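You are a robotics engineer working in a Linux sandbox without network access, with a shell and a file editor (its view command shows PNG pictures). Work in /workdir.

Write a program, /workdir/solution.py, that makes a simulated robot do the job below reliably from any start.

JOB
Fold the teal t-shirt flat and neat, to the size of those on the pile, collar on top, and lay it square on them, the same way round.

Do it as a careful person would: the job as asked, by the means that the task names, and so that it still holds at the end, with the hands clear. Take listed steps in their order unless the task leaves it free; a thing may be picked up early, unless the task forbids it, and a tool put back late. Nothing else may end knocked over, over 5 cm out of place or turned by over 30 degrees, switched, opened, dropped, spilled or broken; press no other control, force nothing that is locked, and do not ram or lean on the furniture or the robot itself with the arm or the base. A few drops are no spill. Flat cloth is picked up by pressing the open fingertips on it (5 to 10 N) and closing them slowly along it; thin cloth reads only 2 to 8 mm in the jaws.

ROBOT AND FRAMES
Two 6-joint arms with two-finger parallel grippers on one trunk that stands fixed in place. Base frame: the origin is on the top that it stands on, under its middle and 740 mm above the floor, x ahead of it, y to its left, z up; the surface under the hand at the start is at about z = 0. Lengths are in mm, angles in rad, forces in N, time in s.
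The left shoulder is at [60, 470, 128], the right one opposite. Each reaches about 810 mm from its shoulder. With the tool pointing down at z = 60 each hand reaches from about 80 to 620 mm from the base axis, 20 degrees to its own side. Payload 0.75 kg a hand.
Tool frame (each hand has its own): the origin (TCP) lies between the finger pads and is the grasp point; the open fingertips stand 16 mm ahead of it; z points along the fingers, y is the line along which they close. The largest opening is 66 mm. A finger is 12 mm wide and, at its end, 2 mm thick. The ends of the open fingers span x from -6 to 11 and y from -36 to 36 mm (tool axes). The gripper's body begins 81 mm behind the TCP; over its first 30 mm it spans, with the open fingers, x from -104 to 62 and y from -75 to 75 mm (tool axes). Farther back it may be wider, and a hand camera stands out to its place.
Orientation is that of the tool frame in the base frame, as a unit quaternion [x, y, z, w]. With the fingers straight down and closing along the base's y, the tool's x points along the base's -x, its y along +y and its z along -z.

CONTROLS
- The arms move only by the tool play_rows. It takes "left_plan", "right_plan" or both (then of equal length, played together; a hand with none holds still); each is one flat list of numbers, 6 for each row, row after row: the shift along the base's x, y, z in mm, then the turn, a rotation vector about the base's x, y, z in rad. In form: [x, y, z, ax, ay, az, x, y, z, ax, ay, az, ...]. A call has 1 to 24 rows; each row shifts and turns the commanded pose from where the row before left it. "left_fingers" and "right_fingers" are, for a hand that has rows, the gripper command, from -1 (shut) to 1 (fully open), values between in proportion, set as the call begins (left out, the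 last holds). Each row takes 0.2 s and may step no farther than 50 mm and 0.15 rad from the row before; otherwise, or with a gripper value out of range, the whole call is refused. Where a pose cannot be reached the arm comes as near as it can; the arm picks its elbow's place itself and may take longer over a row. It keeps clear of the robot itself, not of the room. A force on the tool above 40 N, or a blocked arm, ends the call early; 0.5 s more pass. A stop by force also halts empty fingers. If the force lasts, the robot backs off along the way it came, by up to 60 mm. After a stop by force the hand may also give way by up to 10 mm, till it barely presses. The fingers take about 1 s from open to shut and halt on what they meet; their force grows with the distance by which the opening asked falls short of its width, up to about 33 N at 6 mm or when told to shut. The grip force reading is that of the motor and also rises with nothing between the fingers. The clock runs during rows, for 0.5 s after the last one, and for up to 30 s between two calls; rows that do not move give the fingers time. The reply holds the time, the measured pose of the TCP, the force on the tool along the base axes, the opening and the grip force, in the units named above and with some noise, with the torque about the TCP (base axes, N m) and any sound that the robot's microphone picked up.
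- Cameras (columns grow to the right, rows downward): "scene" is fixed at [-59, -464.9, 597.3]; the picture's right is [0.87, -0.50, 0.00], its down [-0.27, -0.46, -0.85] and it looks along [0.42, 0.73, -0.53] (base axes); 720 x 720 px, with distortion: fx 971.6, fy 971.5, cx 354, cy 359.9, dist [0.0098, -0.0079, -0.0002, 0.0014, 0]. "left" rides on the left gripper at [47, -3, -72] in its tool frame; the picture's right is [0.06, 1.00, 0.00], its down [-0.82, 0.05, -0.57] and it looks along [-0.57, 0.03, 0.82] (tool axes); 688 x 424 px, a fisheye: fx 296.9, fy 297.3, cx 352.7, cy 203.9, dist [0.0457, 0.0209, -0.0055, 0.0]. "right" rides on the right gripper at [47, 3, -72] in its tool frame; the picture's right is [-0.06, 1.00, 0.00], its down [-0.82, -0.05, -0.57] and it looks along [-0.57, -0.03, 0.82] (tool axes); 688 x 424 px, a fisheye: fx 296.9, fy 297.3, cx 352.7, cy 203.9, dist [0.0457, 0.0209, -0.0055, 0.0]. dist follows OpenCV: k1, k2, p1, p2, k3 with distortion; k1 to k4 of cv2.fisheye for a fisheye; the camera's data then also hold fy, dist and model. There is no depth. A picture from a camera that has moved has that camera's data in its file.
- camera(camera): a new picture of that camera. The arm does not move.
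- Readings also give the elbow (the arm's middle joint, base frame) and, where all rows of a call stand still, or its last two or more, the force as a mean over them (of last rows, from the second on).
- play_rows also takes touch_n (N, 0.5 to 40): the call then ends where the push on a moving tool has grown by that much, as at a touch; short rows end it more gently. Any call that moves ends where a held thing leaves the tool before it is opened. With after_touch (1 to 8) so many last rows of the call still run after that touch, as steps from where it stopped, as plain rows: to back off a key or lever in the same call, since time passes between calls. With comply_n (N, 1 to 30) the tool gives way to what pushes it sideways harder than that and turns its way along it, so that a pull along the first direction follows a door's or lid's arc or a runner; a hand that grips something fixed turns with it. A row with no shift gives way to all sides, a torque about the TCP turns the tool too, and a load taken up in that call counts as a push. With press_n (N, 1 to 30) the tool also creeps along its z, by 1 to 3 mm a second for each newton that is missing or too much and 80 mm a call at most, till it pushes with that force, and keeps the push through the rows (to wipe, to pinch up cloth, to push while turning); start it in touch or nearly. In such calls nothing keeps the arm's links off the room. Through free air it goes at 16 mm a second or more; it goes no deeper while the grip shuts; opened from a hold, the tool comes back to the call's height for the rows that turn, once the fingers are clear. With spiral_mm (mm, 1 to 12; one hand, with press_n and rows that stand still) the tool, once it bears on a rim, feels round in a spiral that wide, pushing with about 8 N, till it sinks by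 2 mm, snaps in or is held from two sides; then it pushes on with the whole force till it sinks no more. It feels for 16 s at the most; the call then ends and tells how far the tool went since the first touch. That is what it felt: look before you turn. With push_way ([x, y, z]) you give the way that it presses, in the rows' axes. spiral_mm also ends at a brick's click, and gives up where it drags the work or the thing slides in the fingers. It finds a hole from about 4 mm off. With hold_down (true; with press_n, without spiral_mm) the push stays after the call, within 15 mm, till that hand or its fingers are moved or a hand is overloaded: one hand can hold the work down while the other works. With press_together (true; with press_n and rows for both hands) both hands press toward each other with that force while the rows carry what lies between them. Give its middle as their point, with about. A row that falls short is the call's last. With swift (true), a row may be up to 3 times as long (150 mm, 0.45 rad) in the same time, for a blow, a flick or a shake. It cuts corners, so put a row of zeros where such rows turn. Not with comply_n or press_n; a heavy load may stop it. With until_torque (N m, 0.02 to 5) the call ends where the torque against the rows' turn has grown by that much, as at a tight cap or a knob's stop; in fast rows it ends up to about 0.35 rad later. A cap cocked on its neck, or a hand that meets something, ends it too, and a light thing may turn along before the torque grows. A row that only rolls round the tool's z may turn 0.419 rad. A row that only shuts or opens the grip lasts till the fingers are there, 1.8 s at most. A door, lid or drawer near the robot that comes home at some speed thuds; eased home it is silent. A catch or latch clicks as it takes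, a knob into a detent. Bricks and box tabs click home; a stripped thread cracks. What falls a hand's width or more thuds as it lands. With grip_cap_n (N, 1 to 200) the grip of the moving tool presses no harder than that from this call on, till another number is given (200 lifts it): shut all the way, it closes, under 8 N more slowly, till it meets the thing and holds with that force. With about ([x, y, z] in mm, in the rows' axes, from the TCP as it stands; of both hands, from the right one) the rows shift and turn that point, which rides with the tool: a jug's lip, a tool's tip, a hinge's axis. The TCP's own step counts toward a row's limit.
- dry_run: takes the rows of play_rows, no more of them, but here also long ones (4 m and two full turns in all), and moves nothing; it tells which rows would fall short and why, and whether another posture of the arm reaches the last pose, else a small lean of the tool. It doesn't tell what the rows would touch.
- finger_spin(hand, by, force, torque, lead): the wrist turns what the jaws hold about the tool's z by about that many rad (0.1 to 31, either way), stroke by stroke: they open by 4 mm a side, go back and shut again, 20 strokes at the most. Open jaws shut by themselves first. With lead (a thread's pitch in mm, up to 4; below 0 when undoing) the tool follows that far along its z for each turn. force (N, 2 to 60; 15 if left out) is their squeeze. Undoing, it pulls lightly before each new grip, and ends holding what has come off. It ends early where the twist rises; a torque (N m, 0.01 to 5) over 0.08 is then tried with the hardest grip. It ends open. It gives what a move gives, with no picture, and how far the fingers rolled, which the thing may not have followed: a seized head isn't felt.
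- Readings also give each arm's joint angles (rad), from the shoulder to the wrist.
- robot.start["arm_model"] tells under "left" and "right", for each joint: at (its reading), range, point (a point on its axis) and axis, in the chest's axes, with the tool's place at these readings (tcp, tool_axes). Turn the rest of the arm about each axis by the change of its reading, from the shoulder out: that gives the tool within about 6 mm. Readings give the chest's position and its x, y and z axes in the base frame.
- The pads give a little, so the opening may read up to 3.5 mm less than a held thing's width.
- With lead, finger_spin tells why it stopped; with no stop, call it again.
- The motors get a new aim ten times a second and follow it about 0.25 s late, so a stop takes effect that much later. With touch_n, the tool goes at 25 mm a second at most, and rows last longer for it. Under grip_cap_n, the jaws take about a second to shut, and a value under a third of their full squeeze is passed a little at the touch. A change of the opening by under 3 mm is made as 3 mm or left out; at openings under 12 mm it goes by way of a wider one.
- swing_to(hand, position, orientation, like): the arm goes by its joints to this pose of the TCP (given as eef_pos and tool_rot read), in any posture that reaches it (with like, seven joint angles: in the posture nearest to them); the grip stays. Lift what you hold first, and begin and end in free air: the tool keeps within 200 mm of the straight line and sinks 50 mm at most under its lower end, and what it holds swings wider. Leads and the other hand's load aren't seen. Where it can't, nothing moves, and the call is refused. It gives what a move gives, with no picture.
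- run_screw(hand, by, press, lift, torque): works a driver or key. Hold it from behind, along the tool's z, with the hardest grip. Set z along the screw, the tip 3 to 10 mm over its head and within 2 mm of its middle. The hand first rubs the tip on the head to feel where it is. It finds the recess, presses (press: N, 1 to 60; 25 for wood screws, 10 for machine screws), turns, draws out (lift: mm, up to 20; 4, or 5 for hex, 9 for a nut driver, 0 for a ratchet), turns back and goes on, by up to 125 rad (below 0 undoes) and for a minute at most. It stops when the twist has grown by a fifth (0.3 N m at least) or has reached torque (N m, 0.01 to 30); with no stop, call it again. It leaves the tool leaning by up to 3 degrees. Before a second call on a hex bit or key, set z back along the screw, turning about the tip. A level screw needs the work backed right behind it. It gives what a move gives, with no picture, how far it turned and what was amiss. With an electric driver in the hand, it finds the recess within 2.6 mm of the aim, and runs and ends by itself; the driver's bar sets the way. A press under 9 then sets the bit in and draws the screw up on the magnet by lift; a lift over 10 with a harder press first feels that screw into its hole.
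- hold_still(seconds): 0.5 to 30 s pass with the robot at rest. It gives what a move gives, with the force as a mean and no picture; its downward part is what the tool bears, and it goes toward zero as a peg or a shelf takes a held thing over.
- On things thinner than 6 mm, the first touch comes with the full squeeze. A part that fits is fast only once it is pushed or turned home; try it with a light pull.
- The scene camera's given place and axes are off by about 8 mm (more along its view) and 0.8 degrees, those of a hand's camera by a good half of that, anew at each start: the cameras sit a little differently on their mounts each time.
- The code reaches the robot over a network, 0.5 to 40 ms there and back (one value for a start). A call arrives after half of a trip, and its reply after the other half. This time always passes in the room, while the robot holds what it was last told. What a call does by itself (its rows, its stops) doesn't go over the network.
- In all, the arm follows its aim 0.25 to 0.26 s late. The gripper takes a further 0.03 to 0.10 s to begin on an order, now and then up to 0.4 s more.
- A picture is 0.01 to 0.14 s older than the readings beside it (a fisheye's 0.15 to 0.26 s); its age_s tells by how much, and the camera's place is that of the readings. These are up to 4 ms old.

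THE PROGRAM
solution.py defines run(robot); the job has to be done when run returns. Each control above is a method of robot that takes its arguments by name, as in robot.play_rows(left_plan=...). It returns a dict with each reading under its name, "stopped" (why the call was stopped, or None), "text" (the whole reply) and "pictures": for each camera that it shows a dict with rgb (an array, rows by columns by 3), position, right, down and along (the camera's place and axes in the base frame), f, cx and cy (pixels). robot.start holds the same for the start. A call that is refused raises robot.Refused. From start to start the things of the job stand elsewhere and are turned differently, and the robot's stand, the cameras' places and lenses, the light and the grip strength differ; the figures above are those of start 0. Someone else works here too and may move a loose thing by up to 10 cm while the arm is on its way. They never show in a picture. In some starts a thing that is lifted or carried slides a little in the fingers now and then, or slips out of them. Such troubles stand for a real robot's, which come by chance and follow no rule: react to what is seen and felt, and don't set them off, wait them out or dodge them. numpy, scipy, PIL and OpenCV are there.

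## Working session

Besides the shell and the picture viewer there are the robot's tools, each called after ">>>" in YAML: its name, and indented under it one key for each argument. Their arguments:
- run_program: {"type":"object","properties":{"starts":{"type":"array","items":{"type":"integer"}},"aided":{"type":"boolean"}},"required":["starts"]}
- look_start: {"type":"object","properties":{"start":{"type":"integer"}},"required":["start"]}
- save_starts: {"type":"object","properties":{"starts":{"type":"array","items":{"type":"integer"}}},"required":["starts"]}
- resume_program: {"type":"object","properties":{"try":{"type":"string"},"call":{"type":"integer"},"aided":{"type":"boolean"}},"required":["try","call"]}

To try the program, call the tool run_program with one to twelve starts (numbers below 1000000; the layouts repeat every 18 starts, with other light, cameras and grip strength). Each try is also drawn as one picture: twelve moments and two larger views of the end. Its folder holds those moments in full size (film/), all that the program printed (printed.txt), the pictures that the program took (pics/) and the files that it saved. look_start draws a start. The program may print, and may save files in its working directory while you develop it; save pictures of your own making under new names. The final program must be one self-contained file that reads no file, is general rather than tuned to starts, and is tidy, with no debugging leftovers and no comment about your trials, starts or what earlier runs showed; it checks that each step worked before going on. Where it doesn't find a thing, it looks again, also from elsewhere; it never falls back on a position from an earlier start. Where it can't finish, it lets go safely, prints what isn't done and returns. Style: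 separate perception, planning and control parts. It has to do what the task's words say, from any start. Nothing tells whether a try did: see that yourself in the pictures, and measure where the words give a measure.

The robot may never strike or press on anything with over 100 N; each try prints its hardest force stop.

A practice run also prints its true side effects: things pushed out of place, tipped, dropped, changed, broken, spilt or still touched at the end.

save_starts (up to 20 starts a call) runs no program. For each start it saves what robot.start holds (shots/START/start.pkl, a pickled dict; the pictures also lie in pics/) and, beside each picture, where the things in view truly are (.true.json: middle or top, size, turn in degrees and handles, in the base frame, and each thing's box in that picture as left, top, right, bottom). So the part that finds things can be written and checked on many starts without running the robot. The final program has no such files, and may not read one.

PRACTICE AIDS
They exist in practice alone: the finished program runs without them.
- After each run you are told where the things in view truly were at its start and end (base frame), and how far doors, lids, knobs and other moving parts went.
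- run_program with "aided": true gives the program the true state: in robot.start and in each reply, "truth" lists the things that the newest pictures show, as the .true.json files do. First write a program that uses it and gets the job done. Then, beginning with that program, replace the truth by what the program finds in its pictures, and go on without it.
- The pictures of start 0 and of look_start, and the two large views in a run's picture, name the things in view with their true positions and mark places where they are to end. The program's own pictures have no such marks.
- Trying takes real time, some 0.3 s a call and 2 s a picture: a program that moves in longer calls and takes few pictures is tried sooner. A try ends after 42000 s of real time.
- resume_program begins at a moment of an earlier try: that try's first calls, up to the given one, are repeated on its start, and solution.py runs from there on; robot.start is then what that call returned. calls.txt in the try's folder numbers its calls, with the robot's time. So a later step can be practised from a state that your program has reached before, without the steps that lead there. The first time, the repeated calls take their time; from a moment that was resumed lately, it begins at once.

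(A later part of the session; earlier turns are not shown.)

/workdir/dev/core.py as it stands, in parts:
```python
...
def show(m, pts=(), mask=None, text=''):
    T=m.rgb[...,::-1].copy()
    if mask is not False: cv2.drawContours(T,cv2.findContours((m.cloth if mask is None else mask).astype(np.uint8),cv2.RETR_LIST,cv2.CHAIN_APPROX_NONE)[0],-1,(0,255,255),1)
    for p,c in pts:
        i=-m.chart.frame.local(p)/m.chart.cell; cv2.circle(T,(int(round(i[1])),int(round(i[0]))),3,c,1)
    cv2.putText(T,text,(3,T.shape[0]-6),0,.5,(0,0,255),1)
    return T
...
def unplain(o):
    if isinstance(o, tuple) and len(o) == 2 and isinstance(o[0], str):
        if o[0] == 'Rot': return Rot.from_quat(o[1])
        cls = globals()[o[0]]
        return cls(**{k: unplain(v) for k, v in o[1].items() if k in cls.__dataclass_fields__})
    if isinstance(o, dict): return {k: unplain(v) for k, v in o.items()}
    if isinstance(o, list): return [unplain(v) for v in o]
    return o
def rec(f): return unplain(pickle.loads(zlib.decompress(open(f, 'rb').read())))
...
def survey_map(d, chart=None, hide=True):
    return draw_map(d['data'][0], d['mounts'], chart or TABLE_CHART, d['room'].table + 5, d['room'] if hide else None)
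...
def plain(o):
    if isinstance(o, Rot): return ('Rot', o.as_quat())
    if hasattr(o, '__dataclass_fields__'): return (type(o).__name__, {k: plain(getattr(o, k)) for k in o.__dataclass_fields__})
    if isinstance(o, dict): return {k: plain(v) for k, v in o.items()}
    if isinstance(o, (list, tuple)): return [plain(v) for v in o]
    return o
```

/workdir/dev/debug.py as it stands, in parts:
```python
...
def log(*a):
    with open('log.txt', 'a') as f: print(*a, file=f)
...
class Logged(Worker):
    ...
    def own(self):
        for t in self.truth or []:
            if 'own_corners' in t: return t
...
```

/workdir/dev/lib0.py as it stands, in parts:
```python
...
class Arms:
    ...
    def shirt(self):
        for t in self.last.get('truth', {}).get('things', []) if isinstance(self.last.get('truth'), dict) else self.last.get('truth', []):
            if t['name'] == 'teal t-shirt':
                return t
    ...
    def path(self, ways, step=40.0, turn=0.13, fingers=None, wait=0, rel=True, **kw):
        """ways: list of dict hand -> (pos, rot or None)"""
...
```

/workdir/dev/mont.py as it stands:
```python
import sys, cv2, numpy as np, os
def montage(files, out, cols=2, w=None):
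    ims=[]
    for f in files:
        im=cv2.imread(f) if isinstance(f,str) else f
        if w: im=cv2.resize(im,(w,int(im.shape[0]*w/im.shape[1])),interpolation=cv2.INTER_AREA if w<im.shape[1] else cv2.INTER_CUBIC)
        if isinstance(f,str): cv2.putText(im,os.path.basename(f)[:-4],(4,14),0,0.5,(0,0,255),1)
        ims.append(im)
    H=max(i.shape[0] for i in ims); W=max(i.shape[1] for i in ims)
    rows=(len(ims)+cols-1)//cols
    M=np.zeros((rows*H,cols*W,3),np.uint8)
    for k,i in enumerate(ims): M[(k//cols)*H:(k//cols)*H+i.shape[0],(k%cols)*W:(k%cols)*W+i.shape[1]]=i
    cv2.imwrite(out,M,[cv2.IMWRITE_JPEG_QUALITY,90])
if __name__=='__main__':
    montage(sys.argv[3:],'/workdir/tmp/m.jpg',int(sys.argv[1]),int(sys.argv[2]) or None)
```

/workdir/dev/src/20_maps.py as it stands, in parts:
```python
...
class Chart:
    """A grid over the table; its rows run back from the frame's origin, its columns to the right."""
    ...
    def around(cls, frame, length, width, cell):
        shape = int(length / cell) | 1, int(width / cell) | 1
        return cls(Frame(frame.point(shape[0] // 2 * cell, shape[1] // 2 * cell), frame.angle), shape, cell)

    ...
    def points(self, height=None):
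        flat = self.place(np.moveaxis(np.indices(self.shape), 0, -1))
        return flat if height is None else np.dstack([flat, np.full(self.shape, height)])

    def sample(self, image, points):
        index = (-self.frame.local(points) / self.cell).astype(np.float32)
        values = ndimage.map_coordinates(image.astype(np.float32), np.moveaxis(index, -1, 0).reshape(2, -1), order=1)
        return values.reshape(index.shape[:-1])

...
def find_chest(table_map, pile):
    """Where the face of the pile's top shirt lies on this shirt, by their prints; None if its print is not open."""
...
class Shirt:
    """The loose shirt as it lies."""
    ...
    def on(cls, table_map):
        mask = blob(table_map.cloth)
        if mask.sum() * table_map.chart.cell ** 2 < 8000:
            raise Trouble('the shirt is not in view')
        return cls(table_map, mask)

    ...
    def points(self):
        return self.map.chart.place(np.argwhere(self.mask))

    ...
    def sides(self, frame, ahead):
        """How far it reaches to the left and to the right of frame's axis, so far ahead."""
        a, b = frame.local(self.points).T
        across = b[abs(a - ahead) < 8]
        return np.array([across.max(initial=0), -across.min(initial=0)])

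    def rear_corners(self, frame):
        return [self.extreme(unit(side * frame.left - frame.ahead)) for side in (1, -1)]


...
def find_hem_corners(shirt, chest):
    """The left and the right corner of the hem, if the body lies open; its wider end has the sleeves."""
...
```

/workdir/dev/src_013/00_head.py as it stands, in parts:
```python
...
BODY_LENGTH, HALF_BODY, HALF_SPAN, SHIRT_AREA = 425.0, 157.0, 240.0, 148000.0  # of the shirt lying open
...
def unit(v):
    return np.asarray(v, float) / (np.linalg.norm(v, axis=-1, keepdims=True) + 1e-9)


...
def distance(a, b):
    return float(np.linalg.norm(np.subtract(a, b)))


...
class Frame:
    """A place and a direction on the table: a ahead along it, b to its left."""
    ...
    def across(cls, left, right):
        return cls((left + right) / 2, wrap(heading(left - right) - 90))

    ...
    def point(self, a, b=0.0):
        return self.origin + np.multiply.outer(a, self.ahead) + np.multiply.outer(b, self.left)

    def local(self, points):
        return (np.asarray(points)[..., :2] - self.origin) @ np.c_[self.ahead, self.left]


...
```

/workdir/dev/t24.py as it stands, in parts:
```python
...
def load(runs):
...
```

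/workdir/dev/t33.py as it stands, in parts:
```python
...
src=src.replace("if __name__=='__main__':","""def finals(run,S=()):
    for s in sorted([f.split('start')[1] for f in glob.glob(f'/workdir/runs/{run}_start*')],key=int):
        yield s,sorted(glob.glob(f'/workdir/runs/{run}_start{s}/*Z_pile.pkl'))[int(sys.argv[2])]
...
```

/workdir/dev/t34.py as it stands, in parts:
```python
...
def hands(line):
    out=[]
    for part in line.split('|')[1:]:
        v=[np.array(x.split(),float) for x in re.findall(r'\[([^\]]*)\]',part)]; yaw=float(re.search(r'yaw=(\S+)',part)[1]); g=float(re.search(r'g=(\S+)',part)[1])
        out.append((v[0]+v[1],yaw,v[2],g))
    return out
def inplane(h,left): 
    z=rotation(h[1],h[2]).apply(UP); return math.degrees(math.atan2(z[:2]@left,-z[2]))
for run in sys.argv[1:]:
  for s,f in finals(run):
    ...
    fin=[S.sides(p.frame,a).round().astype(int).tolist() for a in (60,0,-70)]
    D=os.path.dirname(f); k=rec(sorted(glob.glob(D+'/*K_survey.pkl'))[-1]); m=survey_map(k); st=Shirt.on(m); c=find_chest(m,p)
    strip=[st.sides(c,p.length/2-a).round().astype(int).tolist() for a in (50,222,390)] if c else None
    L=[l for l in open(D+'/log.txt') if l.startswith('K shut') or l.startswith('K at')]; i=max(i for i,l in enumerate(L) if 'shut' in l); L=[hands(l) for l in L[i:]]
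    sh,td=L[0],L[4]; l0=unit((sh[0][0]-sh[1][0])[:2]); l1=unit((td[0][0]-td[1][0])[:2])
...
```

View /workdir/tmp/m.jpg

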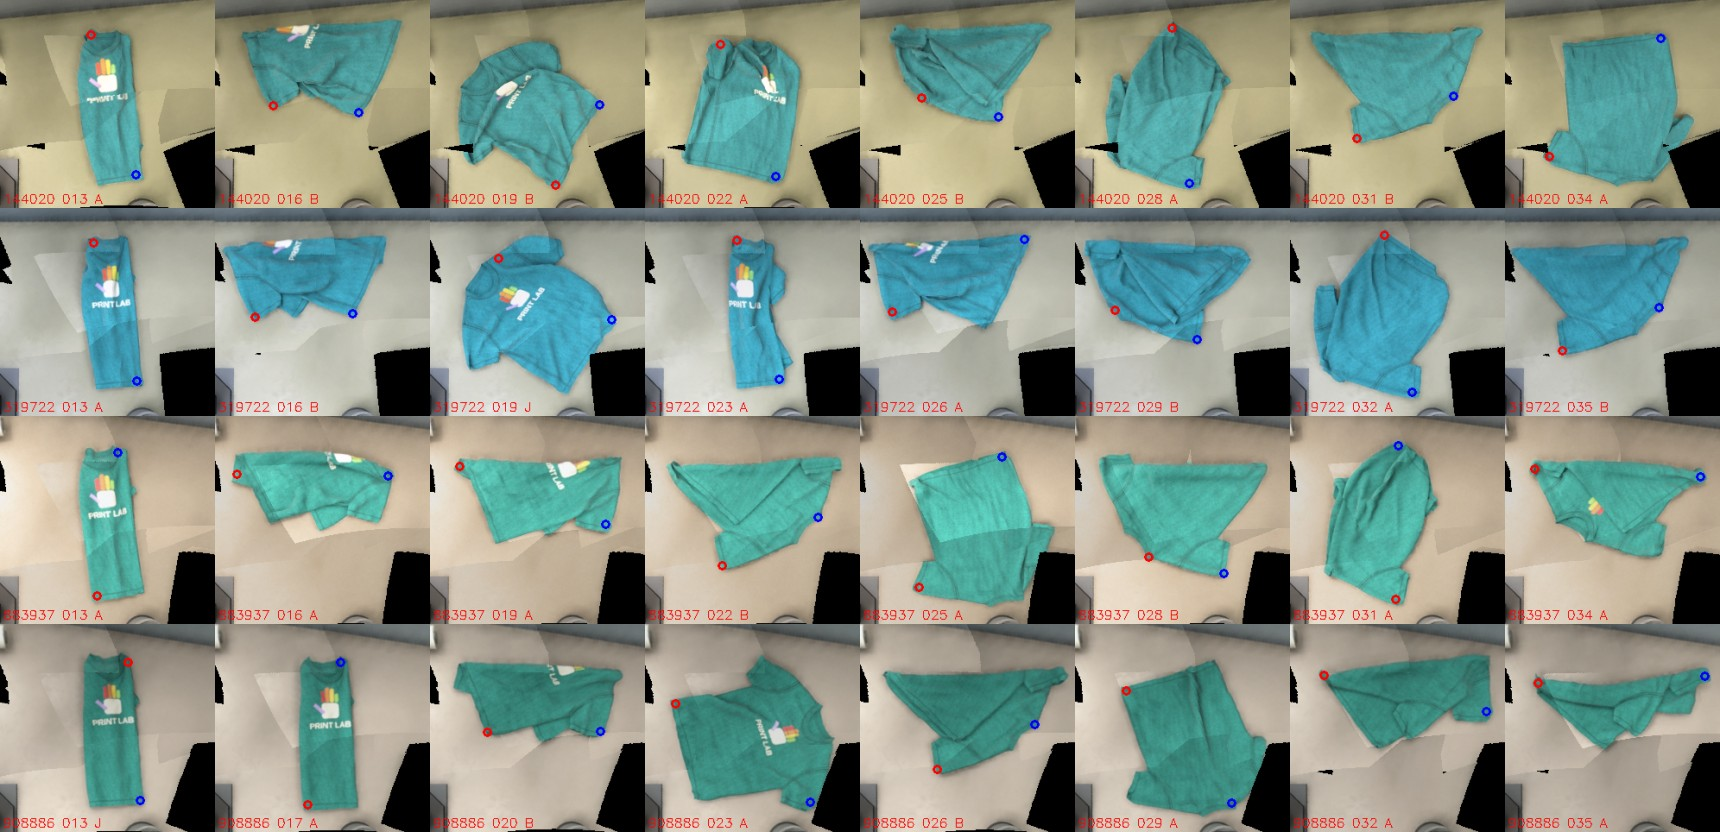

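```bash
cd /workdir/dev; cat > t38.py <<'E'
exec(open('/workdir/dev/t34.py').read().split('for run in')[0])
rows=[]
for run in sys.argv[1:]:
  for D in sorted(glob.glob(f'/workdir/runs/{run}_start*')):
    k=rec(sorted(glob.glob(D+'/*K_survey.pkl'))[0]); p=k['room'].pile; m=survey_map(k); st=Shirt.on(m); c=find_chest(m,p)
    w=[int(st.sides(c,p.length/2-a).sum()) for a in (50,222,390)]
    L=[l for l in open(D+'/log.txt') if l.startswith('J shut') or l.startswith('J at')]; i=[i for i,l in enumerate(L) if ' at ' in l][0]-1; L=[hands(l) for l in L[i:i+7]]
    aims=[rec(f)['data'][2] for f in sorted(glob.glob(D+'/*J_aim.pkl'))[:2]]; d0=distance(aims[0].centre,aims[1].centre); line=unit(aims[0].centre-aims[1].centre)
    ins=[round((a.point-h[0][:2])@a.outward) for a,h in zip(aims,L[0])]
    l1=unit((L[3][0][0]-L[3][1][0])[:2]); dl=[round(inplane(L[3][j],l1)-inplane(L[0][j],line)) for j in (0,1)]
    rows.append((w[1]-(w[0]+w[2])/2,f"{run} L{int(D.split('start')[1])%18:2d} w{w} h{own(k)['top_z']-k['room'].table if own(k) else 0:.0f} n{i+1} d {d0:.0f} {[round(distance(l[0][0],l[1][0])) for l in L]} ins {ins} g {L[3][0][3]} {L[3][1][3]} dl {dl} dz {[round(l[0][0][2]-l[1][0][2]) for l in L[3:5]]}".replace(', ',',')))
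for b,t in sorted(rows): print(f'{b:.0f}',t)
E
python3 t38.py 012 013 014
```

```text
2 012 L13 w[167,172,174] h28 n1 d 391 [401,407,413,412,418,415] ins [9,8] g 4.4 3.7 dl [-24,28] dz [0,14]
2 012 L17 w[170,170,166] h28 n1 d 390 [396,403,408,407,412,410] ins [15,7] g 4.2 4.0 dl [-20,2] dz [-5,2]
2 013 L12 w[167,175,179] h25 n1 d 394 [397,396,405,409,409,414,413] ins [16,8] g 3.1 3.7 dl [6,17] dz [-1,-2]
2 013 L 3 w[177,184,186] h28 n1 d 388 [387,388,397,400,399,404,401] ins [20,7] g 3.0 3.3 dl [2,21] dz [-4,-1]
3 013 L16 w[169,175,175] h25 n1 d 390 [390,388,399,400,402,405,405] ins [16,11] g 4.4 4.2 dl [9,20] dz [6,4]
4 012 L 8 w[168,171,166] h30 n1 d 387 [391,404,403,404,406,405] ins [13,9] g 2.9 3.9 dl [-16,11] dz [6,7]
4 012 L 4 w[171,179,178] h27 n1 d 391 [413,422,424,423,428,427] ins [-2,8] g 3.1 4.3 dl [-31,18] dz [4,8]
4 013 L 2 w[170,176,173] h32 n1 d 391 [393,392,402,404,405,409,409] ins [14,11] g 3.8 3.5 dl [8,1] dz [0,-4]
5 012 L 9 w[162,172,172] h23 n1 d 391 [395,402,408,406,412,410] ins [14,10] g 3.9 3.2 dl [-28,23] dz [-9,6]
5 012 L15 w[159,164,159] h30 n1 d 386 [390,397,402,402,407,403] ins [13,10] g 4.0 3.1 dl [-20,21] dz [6,7]
5 014 L 3 w[149,159,159] h32 n1 d 401 [396,395,407,408,408,413,413] ins [22,10] g 3.4 4.2 dl [2,22] dz [-3,-3]
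6 014 L11 w[138,150,151] h31 n1 d 397 [405,403,412,417,416,423,419] ins [11,8] g 2.8 3.5 dl [9,4] dz [1,-1]
6 013 L 0 w[169,177,173] h22 n1 d 392 [395,398,403,408,407,411,411] ins [16,8] g 4.1 4.1 dl [4,17] dz [-3,-1]
6 014 L15 w[151,162,161] h23 n1 d 395 [399,399,404,412,411,417,412] ins [16,7] g 3.5 4.2 dl [4,23] dz [-2,2]
6 014 L 7 w[156,166,163] h26 n1 d 398 [402,398,409,414,413,418,417] ins [13,10] g 4.2 2.9 dl [19,2] dz [12,-4]
7 013 L 6 w[166,177,174] h22 n1 d 390 [395,397,404,407,408,413,412] ins [14,7] g 3.9 4.2 dl [14,2] dz [3,-2]
8 012 L 2 w[171,179,172] h23 n1 d 393 [396,403,405,408,414,413] ins [14,10] g 3.1 4.2 dl [-25,3] dz [2,1]
8 013 L11 w[168,176,169] h27 n1 d 391 [397,398,405,410,413,415,415] ins [13,9] g 3.6 3.6 dl [2,20] dz [-4,6]
8 014 L12 w[135,154,158] h28 n1 d 395 [406,404,413,417,417,421,419] ins [12,4] g 3.3 4.1 dl [14,22] dz [4,-2]
8 012 L 5 w[165,171,161] h25 n1 d 389 [397,401,406,410,414,412] ins [15,3] g 3.6 3.4 dl [-22,20] dz [1,5]
8 012 L10 w[170,179,172] h31 n1 d 384 [382,393,394,397,399,396] ins [17,12] g 3.6 3.9 dl [-9,2] dz [-7,5]
8 012 L14 w[166,174,166] h23 n1 d 389 [390,398,401,401,407,405] ins [16,11] g 3.1 3.1 dl [-35,3] dz [0,-1]
8 013 L 5 w[174,183,176] h23 n1 d 392 [398,397,404,407,409,414,415] ins [13,8] g 3.1 3.5 dl [14,17] dz [2,5]
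8 012 L12 w[165,178,174] h28 n1 d 394 [398,408,408,413,415,415] ins [16,7] g 3.8 4.2 dl [-35,21] dz [-5,-3]
8 014 L 0 w[159,169,162] h26 n1 d 393 [397,395,405,411,407,414,410] ins [14,10] g 3.9 3.9 dl [8,19] dz [3,-9]
10 013 L 1 w[155,170,166] h26 n1 d 389 [392,393,402,404,404,410,409] ins [13,11] g 3.1 4.2 dl [11,2] dz [-2,5]
10 014 L 9 w[151,167,164] h26 n1 d 391 [392,392,400,406,403,409,405] ins [15,11] g 4.0 4.0 dl [4,19] dz [4,-1]
10 014 L 1 w[134,151,148] h28 n1 d 395 [398,396,406,408,409,414,412] ins [13,11] g 3.2 4.5 dl [15,1] dz [3,-1]
10 014 L16 w[139,159,158] h32 n1 d 400 [404,402,409,415,418,421,421] ins [16,7] g 3.5 3.5 dl [10,23] dz [5,2]
11 013 L 9 w[172,181,168] h27 n1 d 390 [392,390,402,404,403,410,408] ins [16,9] g 3.6 3.4 dl [8,19] dz [-1,-1]
11 014 L 5 w[155,172,167] h27 n1 d 390 [396,397,402,406,409,414,410] ins [14,8] g 3.6 4.8 dl [26,17] dz [1,-5]
12 013 L15 w[176,186,171] h29 n1 d 388 [394,393,402,405,407,411,411] ins [14,8] g 3.4 3.4 dl [5,19] dz [6,8]
14 012 L 3 w[166,184,173] h25 n1 d 394 [392,401,404,406,407,405] ins [20,8] g 3.5 3.2 dl [-27,22] dz [-1,8]
18 014 L 2 w[146,162,141] h34 n1 d 383 [385,383,397,395,398,403,401] ins [16,9] g 3.6 2.7 dl [9,2] dz [1,-6]
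22 014 L 6 w[126,154,137] h36 n1 d 394 [394,393,400,405,408,411,408] ins [16,11] g 3.6 3.2 dl [11,1] dz [6,3]
26 013 L 7 w[160,181,150] h38 n1 d 390 [391,393,399,404,404,410,406] ins [16,10] g 4.0 2.9 dl [13,2] dz [10,5]
```

```bash
cd /workdir/dev; cat > /tmp/a.py <<'E'
exec(open('/workdir/dev/core.py').read())
ims=[]
for D in ['014_start144020','014_start319722','013_start267415','014_start361303']:
    D='/workdir/runs/'+D; d=rec(sorted(glob.glob(D+'/*J_survey.pkl'))[0]); s=Shirt.on(survey_map(d))
    A=[rec(f) for f in sorted(glob.glob(D+'/*J_aim.pkl'))[:2]]
    f=lambda im: cv2.convertScaleAbs(im,alpha=2.2,beta=-2.2*np.median(im[150:250,150:250,1])+150)
    ims.append(f(show(survey_map(d,Chart.around(Frame(s.points.mean(0),0.),520,520,1.3)),[(a['data'][2].centre,(0,0,255)) for a in A],False,D[-6:])))
    for a in A: ims.append(cv2.resize(a['data'][0].rgb[20:370,180:530,::-1],(401,401)))
    d=rec(sorted(glob.glob(D+'/*K_survey.pkl'))[0]); s=Shirt.on(survey_map(d))
    ims.append(f(show(survey_map(d,Chart.around(Frame(s.points.mean(0),0.),520,520,1.3)),[],False,D[-6:])))
montage(ims,'/workdir/tmp/m.jpg',4,350)
E
python3 /tmp/a.py; for r in 014_start144020 014_start319722 013_start267415; do grep -E '^J (pressed|shut|at)' ../runs/$r/log.txt | head -7 | sed -E 's/ t=.* w=[0-9]*//'; done
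```

```text
J pressed | l [489 -25  -5] e=[ 0.1 -1.7  1.8] yaw=-193 tilt=[27 -6] g=42.0 F=[ 1 -2  8] | r [116  57  -5] e=[0.3 1.9 1.2] yaw=-13 tilt=[0 1] g=49.8 F=[ 0  0 14]
J shut | l [489 -25  -5] e=[2.8 0.2 1.8] yaw=-193 tilt=[27 -6] g=3.9 F=[-3  4  8] | r [116  57  -5] e=[0.4 2.1 1. ] yaw=-13 tilt=[0 1] g=2.7 F=[-1  1  9]
J at | l [492 -25  22] e=[-0.1 -1.6  6.8] yaw=-193 tilt=[26 -5] g=3.6 F=[-7 10  0] | r [117  59  21] e=[ 1.  -0.5  4. ] yaw=-13 tilt=[ 0 -1] g=2.7 F=[ 0 -6 -3]
J at | l [517  17 352] e=[-3.1  0.3 -4.8] yaw=-175 tilt=[ 39 -40] g=3.6 F=[-6  7 -4] | r [119 -17 352] e=[-0.6  0.7 -4.4] yaw=5 tilt=[-1 16] g=2.7 F=[2 4 0]
J at | l [516  25 316] e=[-0.2 -4.   2.7] yaw=-175 tilt=[ 33 -41] g=3.6 F=[-2  0  0] | r [119  -9 316] e=[ 3.  -1.9  1.5] yaw=5 tilt=[ 0 16] g=2.7 F=[ 3 10  6]
J at | l [501 191 161] e=[ 1.5 -0.3 -5.9] yaw=-175 tilt=[0 0] g=3.6 F=[-9  6 -4] | r [104 156 161] e=[ 2.2 -1.5 -0.4] yaw=5 tilt=[ 0 24] g=2.7 F=[  0 -13  -3]
J at | l [512  72  35] e=[ 1.6  1.  -1. ] yaw=-175 tilt=[22  6] g=3.6 F=[-1 -2  3] | r [115  37  35] e=[-3.   2.6  0.7] yaw=5 tilt=[-3 30] g=2.7 F=[ 1  8 -1]
J pressed | l [494  -8   0] e=[ 1.2 -2.5  1.8] yaw=-195 tilt=[24 -7] g=38.0 F=[0 0 9] | r [116  85   0] e=[0.2 2.4 1.1] yaw=-14 tilt=[0 1] g=50.0 F=[1 3 6]
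J shut | l [494  -8   0] e=[ 4.2 -0.5  1.7] yaw=-194 tilt=[24 -7] g=4.0 F=[-4  4  8] | r [116  85   0] e=[0.3 2.8 0.6] yaw=-14 tilt=[0 1] g=3.6 F=[-1 -1  8]
J at | l [498  -9  27] e=[-1.3 -0.4  5.5] yaw=-195 tilt=[23 -5] g=3.6 F=[-8  9 -1] | r [116  88  25] e=[0.5 1.1 3.9] yaw=-14 tilt=[0 0] g=3.4 F=[-2 -8 -2]
J at | l [522   8 352] e=[-2.  -2.  -5.1] yaw=-175 tilt=[ 40 -40] g=3.6 F=[-7  7 -5] | r [116 -28 351] e=[5.3 1.1 0.5] yaw=4 tilt=[-1 16] g=3.2 F=[ 2 10  7]
J at | l [521  16 316] e=[-0.9 -3.4  3.2] yaw=-175 tilt=[ 33 -41] g=3.6 F=[ 0 -1  2] | r [115 -20 315] e=[ 1.6 -1.8 -1.4] yaw=5 tilt=[0 9] g=3.2 F=[ 0 -8 -7]
J at | l [506 186 156] e=[ 3.8 -1.5 -3.7] yaw=-175 tilt=[0 0] g=3.6 F=[-1  0  2] | r [100 151 155] e=[ 3.1 -0.1 -5.3] yaw=5 tilt=[ 1 23] g=3.2 F=[  0 -12  -2]
J at | l [516  78  40] e=[-1.4  1.2  0.9] yaw=-175 tilt=[21  6] g=3.6 F=[ 0 -1  3] | r [110  42  39] e=[-5.1  2.6 -0.7] yaw=5 tilt=[-11  30] g=3.2 F=[ 2  8 -2]
J pressed | l [486 -26  -3] e=[ 2.7 -1.3  4.2] yaw=-195 tilt=[27 -8] g=42.1 F=[ 1 -3  8] | r [114  76  -3] e=[ 0.3  1.3 -2.3] yaw=-15 tilt=[0 0] g=50.0 F=[0 3 9]
J shut | l [486 -26  -3] e=[6.1 0.8 4.1] yaw=-195 tilt=[27 -8] g=4.0 F=[ 2 -4 10] | r [114  76  -3] e=[ 0.9  3.  -2.7] yaw=-15 tilt=[0 1] g=2.9 F=[ 0  4 10]
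J at | l [493 -25  26] e=[-0.8 -3.8 14.1] yaw=-195 tilt=[26 -7] g=4.0 F=[-7 11 -1] | r [115  79  20] e=[-0.7  0.   7.4] yaw=-15 tilt=[ 0 -1] g=2.9 F=[-2 -6 -3]
J at | l [519  32 363] e=[-2.9  1.4 -9.6] yaw=-175 tilt=[ 40 -39] g=4.0 F=[ 3 -2  3] | r [115  -4 356] e=[ 3.8  1.2 -1.7] yaw=4 tilt=[-1 24] g=2.9 F=[2 9 6]
J at | l [518  40 327] e=[ 0.1 -2.8  0.8] yaw=-175 tilt=[ 40 -25] g=4.0 F=[-7  8 -6] | r [114   4 320] e=[ 2.1 -1.3 -1.8] yaw=5 tilt=[ 0 17] g=2.9 F=[  0 -10  -7]
J at | l [504 196 181] e=[ 0.7 -1.7 -3.5] yaw=-175 tilt=[7 1] g=3.6 F=[ 9 -8  2] | r [100 161 174] e=[ 2.2 -3.2 -1.6] yaw=5 tilt=[ 0 31] g=2.9 F=[  1 -10  -3]
J at | l [516  68  41] e=[0.7 1.1 0.7] yaw=-175 tilt=[23  5] g=3.6 F=[-1  0  2] | r [112  32  34] e=[-4.2  4.6 -5. ] yaw=5 tilt=[-3 29] g=2.9 F=[ 3  8 -3]
```

View /workdir/tmp/m.jpg

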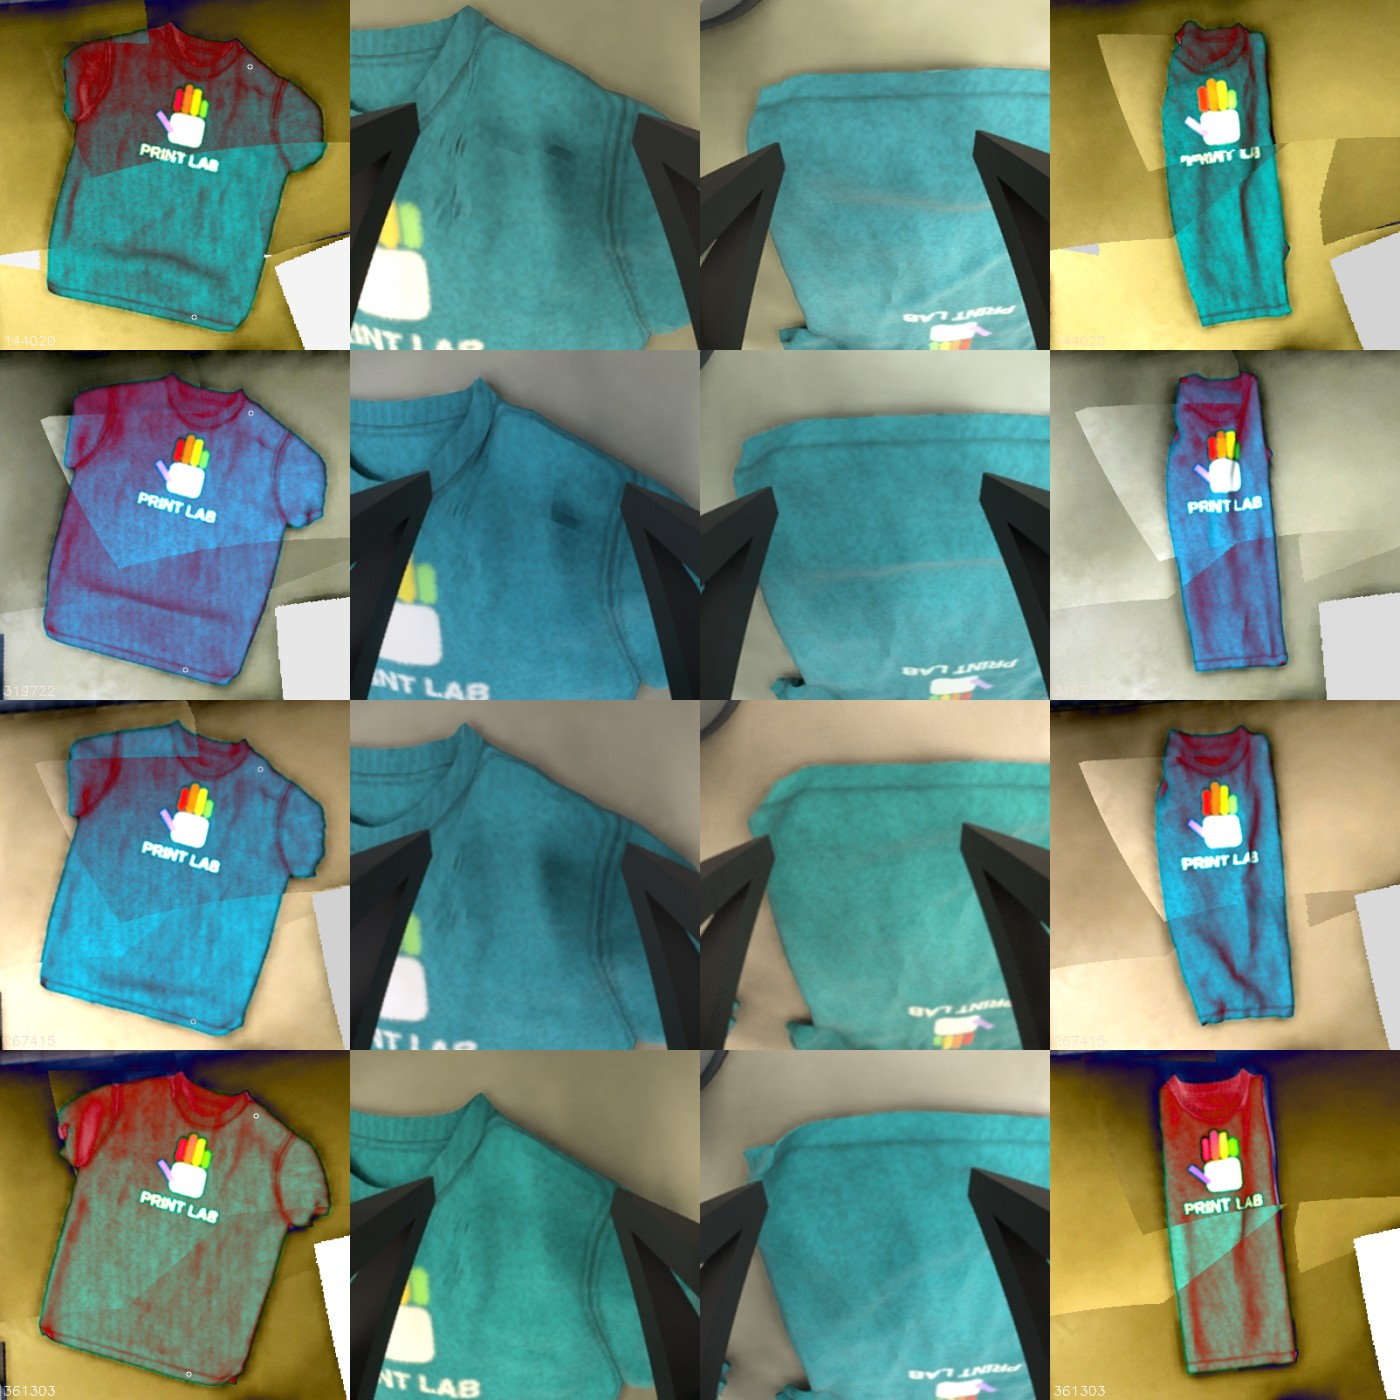

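```bash
cd /workdir/dev; cat > t39.py <<'E'
exec(open('/workdir/dev/t34.py').read().split('for run in')[0])
rows=[]
for run in sys.argv[1:]:
  for D in sorted(glob.glob(f'/workdir/runs/{run}_start*')):
    k=rec(sorted(glob.glob(D+'/*J_survey.pkl'))[0]); t=own(k); room=k['room']
    L=[hands(l) for l in open(D+'/log.txt').read().split('J survey')[0].splitlines() if l.startswith('B at')]
    F=Frame.across(L[-1][0][0][:2],L[-1][1][0][:2]); A=lambda p:round(float(F.local(np.array(p))[0])); s=Shirt.on(survey_map(k)); a,b=F.local(s.points).T
    lanes=[(round(a[abs(b-l)<5].min()),round(a[abs(b-l)<5].max())) for l in (80,0,-80)]
    rows.append((A(t['neck']),f"{run} L{int(D.split('start')[1])%18:2d} ang {F.angle:.0f} end {F.origin.round()} z {[round(h[0][2]-room.table) for h in L[-1]]} touch {[A(h[0]) for h in L[1]]} z {[round(h[0][2]-room.table) for h in L[1]]} wall {-room.wall.local(s.points)[:,0].max():.0f} lanes {lanes} g {L[1][0][3]} {L[1][1][3]} top {t['top_z']-room.table:.0f}".replace(', ',',')))
for b,t in sorted(rows): print(f'{b:.0f}',t)
E
python3 t39.py 012 013 014
```

```text
389 014 L 5 ang -18 end [143. 197.] z [9,13] touch [422,426] z [437,436] wall 50 lanes [(-33,386),(-30,410),(-19,382)] g 2.4 2.1 top 23
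391 012 L10 ang -15 end [138. 158.] z [6,8] touch [19,21] z [37,31] wall 44 lanes [(-28,386),(-27,409),(-17,381)] g 2.5 2.2 top 31
402 013 L 0 ang -8 end [118. 106.] z [7,7] touch [424,421] z [438,437] wall 94 lanes [(-15,399),(-18,406),(-18,402)] g 2.4 1.9 top 24
405 012 L15 ang -3 end [96. 70.] z [6,5] touch [19,19] z [29,41] wall 120 lanes [(-12,401),(-14,403),(-14,398)] g 2.2 2.1 top 25
405 013 L16 ang -0 end [96. 60.] z [6,6] touch [421,422] z [439,439] wall 110 lanes [(-10,402),(-14,409),(-15,409)] g 1.8 2.2 top 37
406 013 L15 ang -3 end [96. 68.] z [7,8] touch [424,422] z [436,436] wall 113 lanes [(-18,413),(-16,409),(-17,396)] g 2.3 1.9 top 29
407 012 L 2 ang -16 end [139. 160.] z [6,9] touch [18,21] z [33,34] wall 41 lanes [(-14,414),(-14,411),(-14,401)] g 1.6 2.2 top 24
407 012 L 5 ang -19 end [145. 183.] z [14,6] touch [15,21] z [36,36] wall 41 lanes [(-14,406),(-15,407),(-13,405)] g 1.7 2.3 top 34
407 014 L 2 ang -13 end [134. 141.] z [6,8] touch [425,423] z [437,439] wall 49 lanes [(-10,403),(-9,409),(-9,404)] g 1.8 2.7 top 30
407 014 L12 ang -6 end [105.  96.] z [8,8] touch [422,426] z [436,439] wall 77 lanes [(-16,405),(-18,409),(-14,406)] g 1.9 2.2 top 29
408 012 L13 ang -2 end [96. 68.] z [6,8] touch [18,17] z [31,38] wall 98 lanes [(-9,409),(-10,409),(-14,404)] g 2.0 2.4 top 32
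408 013 L 2 ang -15 end [138. 158.] z [7,4] touch [426,426] z [432,434] wall 39 lanes [(-17,408),(-15,409),(-13,402)] g 2.0 2.0 top 25
408 014 L 6 ang -15 end [139. 158.] z [5,7] touch [422,421] z [435,434] wall 39 lanes [(-15,401),(-14,406),(-14,403)] g 2.2 2.4 top 20
409 012 L17 ang -16 end [149. 168.] z [10,9] touch [16,22] z [38,39] wall 29 lanes [(-14,403),(-12,411),(-12,410)] g 1.5 1.9 top 29
409 014 L 0 ang -5 end [107.  87.] z [8,10] touch [423,422] z [438,439] wall 94 lanes [(-13,407),(-15,413),(-17,411)] g 1.8 2.1 top 28
409 014 L15 ang -3 end [94. 68.] z [5,6] touch [424,423] z [434,437] wall 113 lanes [(-14,406),(-17,410),(-19,406)] g 2.1 2.4 top 21
410 012 L 3 ang -3 end [96. 69.] z [7,11] touch [17,18] z [31,36] wall 66 lanes [(-11,408),(-15,412),(-14,410)] g 1.9 1.9 top 27
410 013 L 1 ang -15 end [138. 169.] z [7,8] touch [426,426] z [436,438] wall 66 lanes [(-17,403),(-18,410),(-20,401)] g 2.1 2.7 top 23
410 013 L 5 ang -18 end [143. 195.] z [8,7] touch [424,421] z [438,429] wall 37 lanes [(-15,412),(-12,411),(-12,405)] g 2.2 2.4 top 24
410 013 L 6 ang -15 end [138. 159.] z [9,9] touch [424,425] z [441,443] wall 41 lanes [(-15,403),(-17,408),(-16,407)] g 1.8 2.1 top 32
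410 014 L16 ang -1 end [95. 60.] z [8,7] touch [420,423] z [437,437] wall 102 lanes [(-12,410),(-13,415),(-13,416)] g 1.7 2.0 top 30
411 014 L 1 ang -15 end [139. 167.] z [9,6] touch [423,424] z [435,441] wall 63 lanes [(-17,403),(-17,407),(-16,404)] g 2.3 2.0 top 24
412 012 L 4 ang -8 end [119. 105.] z [5,4] touch [15,20] z [36,33] wall 90 lanes [(-10,406),(-12,415),(-12,420)] g 1.6 2.8 top 26
412 012 L12 ang -8 end [118. 104.] z [5,10] touch [19,21] z [31,39] wall 62 lanes [(-15,406),(-18,412),(-20,412)] g 1.7 2.3 top 25
412 013 L 3 ang -2 end [96. 69.] z [7,6] touch [422,421] z [434,435] wall 65 lanes [(-7,407),(-12,414),(-15,405)] g 1.7 2.6 top 36
412 013 L11 ang -5 end [106.  98.] z [7,8] touch [425,422] z [438,439] wall 98 lanes [(-11,401),(-14,412),(-17,414)] g 1.4 2.2 top 32
412 014 L 3 ang -3 end [95. 69.] z [6,8] touch [422,424] z [438,439] wall 69 lanes [(-5,408),(-11,416),(-14,416)] g 1.5 2.1 top 33
412 014 L 9 ang -0 end [96. 60.] z [8,8] touch [421,422] z [439,437] wall 102 lanes [(-12,404),(-16,406),(-18,402)] g 2.0 2.5 top 23
412 014 L11 ang -8 end [118. 105.] z [6,7] touch [424,423] z [438,437] wall 90 lanes [(-14,405),(-15,411),(-18,410)] g 1.6 2.5 top 30
414 012 L 9 ang -0 end [96. 62.] z [8,6] touch [16,18] z [29,37] wall 101 lanes [(-14,406),(-16,410),(-17,405)] g 2.2 2.3 top 23
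414 012 L14 ang -10 end [132. 113.] z [9,8] touch [18,19] z [36,40] wall 59 lanes [(-16,407),(-16,410),(-16,403)] g 2.7 2.3 top 24
414 013 L12 ang -8 end [118.  95.] z [6,8] touch [423,423] z [435,434] wall 59 lanes [(-9,409),(-13,413),(-14,408)] g 1.7 2.0 top 22
415 013 L 9 ang 0 end [96. 60.] z [8,7] touch [423,420] z [435,440] wall 96 lanes [(-12,406),(-13,410),(-15,407)] g 2.1 2.3 top 22
415 014 L 7 ang -15 end [138. 169.] z [9,8] touch [423,424] z [438,441] wall 37 lanes [(-11,408),(-13,413),(-15,413)] g 2.3 2.5 top 31
417 012 L 8 ang -15 end [140. 158.] z [8,5] touch [18,18] z [31,33] wall 20 lanes [(-6,396),(-12,413),(-13,419)] g 1.6 2.1 top 29
418 013 L 7 ang -15 end [139. 168.] z [8,11] touch [424,427] z [439,440] wall 34 lanes [(-10,406),(-8,415),(-9,414)] g 1.8 2.2 top 25
```

```bash
cd /workdir/dev; cat > t40.py <<'E'
exec(open('/workdir/dev/core.py').read())
F='/workdir/tmp/shirts.pkl'
C=pickle.load(open(F,'rb')) if os.path.exists(F) else {}
for f in sorted(glob.glob('/workdir/runs/01[1-9]_start*/*_survey.pkl')):
    if f not in C:
        try:
            d=rec(f); m=survey_map(d); C[f]=zlib.compress(pickle.dumps(plain((Shirt.on(m),find_chest(m,d['room'].pile),own(d),d['room']))),1)
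        except Exception as e: print(f,repr(e))
pickle.dump(C,open(F,'wb'))
def shirts(pat=''):
    for f,v in C.items():
        if pat in f: yield (f[14:],*unplain(pickle.loads(zlib.decompress(v))))
E
cat > /tmp/a.py <<'E'
exec(open('/workdir/dev/t40.py').read())
def hem(shirt,depth):
    points=shirt.points[::3]; cell=3*shirt.map.chart.cell**2
    def rated(angle):
        corners=shirt.rear_corners(Frame(np.zeros(2),angle)); hem,width=Frame.across(*corners),distance(*corners)
        a,b=hem.local(points).T
        inside=((a>0)&(a<depth)&(abs(b)<width/2)).sum()
        return (1.3*HALF_BODY<width<2.25*HALF_BODY)*inside/((a<depth).sum()+depth*width/cell-inside),corners
    return max(map(rated,range(0,360,15)),key=lambda r:r[0])
res={}
for f,s,c,t,room in shirts():
    kind=f.split('/')[1][:5] if int(f.split('/')[1][:3])<=13 else 'rec'; kind=kind[-1] if kind!='rec' else kind
    T=np.array(t['own_corners'])[:2,:2]
    for depth in (100,150):
        sc,co=hem(s,depth); e=min(np.linalg.norm(T-co,axis=1).max(),np.linalg.norm(T[::-1]-co,axis=1).max())
        res.setdefault((kind,depth,e<55),[]).append(round(float(sc)*100))
for k in sorted(res): print(k,len(res[k]),sorted(res[k]) if k[0]=='rec' else np.percentile(res[k],[0,10,50,90,100]))
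E
time python3 /tmp/a.py 2>&1 | tail -30 | cut -c1-330
```

```text
('A', 100, np.False_) 48 [73.  74.7 77.  80.  82. ]
('A', 150, np.False_) 48 [76. 77. 79. 82. 84.]
('B', 100, np.True_) 48 [77. 82. 85. 87. 88.]
('B', 150, np.True_) 48 [80.  83.  86.5 89.  89. ]
('J', 100, np.False_) 6 [77. 78. 84. 85. 85.]
('J', 100, np.True_) 42 [82.  83.1 85.5 88.  89. ]
('J', 150, np.True_) 48 [79. 85. 87. 89. 91.]
('K', 100, np.False_) 23 [ 0.   0.  60.  71.8 75. ]
('K', 100, np.True_) 1 [0. 0. 0. 0. 0.]
('K', 150, np.False_) 23 [ 0.   0.  59.  73.6 77. ]
('K', 150, np.True_) 1 [0. 0. 0. 0. 0.]
('rec', 100, np.False_) 60 [0, 0, 0, 0, 0, 0, 0, 0, 0, 0, 0, 0, 0, 0, 0, 0, 53, 60, 66, 68, 70, 70, 71, 71, 71, 71, 72, 73, 73, 73, 73, 74, 75, 75, 75, 75, 75, 76, 77, 77, 78, 78, 78, 79, 79, 79, 80, 80, 81, 82, 83, 84, 86, 86, 86, 86, 87, 89, 90, 90]
('rec', 100, np.True_) 27 [0, 0, 0, 69, 71, 77, 79, 82, 84, 85, 85, 86, 86, 86, 87, 88, 88, 89, 89, 90, 91, 92, 92, 93, 93, 95, 95]
('rec', 150, np.False_) 61 [0, 0, 0, 0, 0, 0, 0, 0, 0, 0, 0, 0, 0, 0, 0, 0, 50, 60, 65, 66, 66, 67, 67, 67, 67, 68, 69, 69, 70, 71, 72, 72, 72, 74, 75, 75, 75, 76, 76, 76, 76, 77, 78, 78, 78, 79, 79, 80, 80, 80, 80, 80, 81, 81, 81, 81, 82, 84, 85, 86, 91]
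('rec', 150, np.True_) 26 [0, 0, 0, 62, 78, 79, 83, 83, 85, 85, 86, 86, 87, 88, 89, 89, 90, 90, 91, 92, 92, 93, 93, 93, 95, 96]
real	1m43.220s
user	1m35.477s
sys	0m6.801s
```

```bash
cd /workdir/dev; cat > /tmp/a.py <<'E'
exec(open('/workdir/dev/t40.py').read())
def hem(shirt,depth=130):
    points=shirt.points[::3]; cell=3*shirt.map.chart.cell**2
    def rated(angle):
        corners=shirt.rear_corners(Frame(np.zeros(2),angle)); hem,width=Frame.across(*corners),distance(*corners)
        a,b=hem.local(points).T
        fill=((a>0)&(a<depth)&(abs(b)<width/2)).sum()*cell/(depth*width+1)
        sym=shirt.map.chart.sample(shirt.mask,hem.point(a,-b)).mean()
        return (1.4*HALF_BODY<width<2.2*HALF_BODY and fill>.88 and a.min()>-32)*sym,corners,fill,a.min(),width
    return max(map(rated,range(0,360,15)),key=lambda r:r[0])
res={}
for f,s,c,t,room in shirts():
    kind=f.split('/')[1][4] if int(f.split('/')[1][:3])<=13 else 'rec'
    if s.area<.5*SHIRT_AREA: continue
    T=np.array(t['own_corners'])[:2,:2]; err=lambda co:min(np.linalg.norm(T-co,axis=1).max(),np.linalg.norm(T[::-1]-co,axis=1).max())
    sc,co,*x=hem(s); res.setdefault((kind,'new',bool(err(co)<55)),[]).append([sc*100,x[0]*100,x[1],x[2]])
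    co=find_hem_corners(s,c)
    if co: res.setdefault((kind,'old',bool(err(co)<55)),[]).append([0])
for k in sorted(res): print(k,len(res[k]),'' if k[1]=='old' else np.sort(np.array(res[k])[:,0]).round().astype(int).tolist() if k[0]=='rec' else np.percentile(res[k],[0,10,50,100],axis=0).T.round().astype(int).tolist())
E
time python3 /tmp/a.py 2>&1 | tail -30 | cut -c1-330
```

```text
('B', 'new', True) 48 [[87, 93, 95, 98], [98, 100, 100, 100], [-31, -21, -14, -10], [248, 273, 284, 297]]
('B', 'old', True) 48 
('J', 'new', True) 48 [[93, 95, 97, 98], [100, 100, 100, 101], [-24, -16, -12, -7], [265, 278, 291, 303]]
('J', 'old', True) 48 
('K', 'new', False) 8 [[0, 0, 0, 75], [99, 100, 100, 100], [-23, -10, -4, -3], [159, 162, 171, 330]]
('K', 'new', True) 1 [[0, 0, 0, 0], [98, 98, 98, 98], [-4, -4, -4, -4], [171, 171, 171, 171]]
('rec', 'new', False) 44 [0, 0, 0, 0, 55, 60, 61, 61, 61, 61, 61, 62, 62, 62, 63, 63, 64, 65, 65, 71, 71, 72, 73, 75, 79, 81, 83, 83, 83, 84, 84, 85, 85, 88, 88, 89, 89, 89, 89, 89, 91, 92, 93, 97]
('rec', 'new', True) 14 [0, 86, 87, 90, 92, 93, 93, 93, 93, 93, 96, 96, 97, 97]
('rec', 'old', False) 26 
('rec', 'old', True) 15 
real	0m17.785s
user	0m17.750s
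sys	0m0.146s
```

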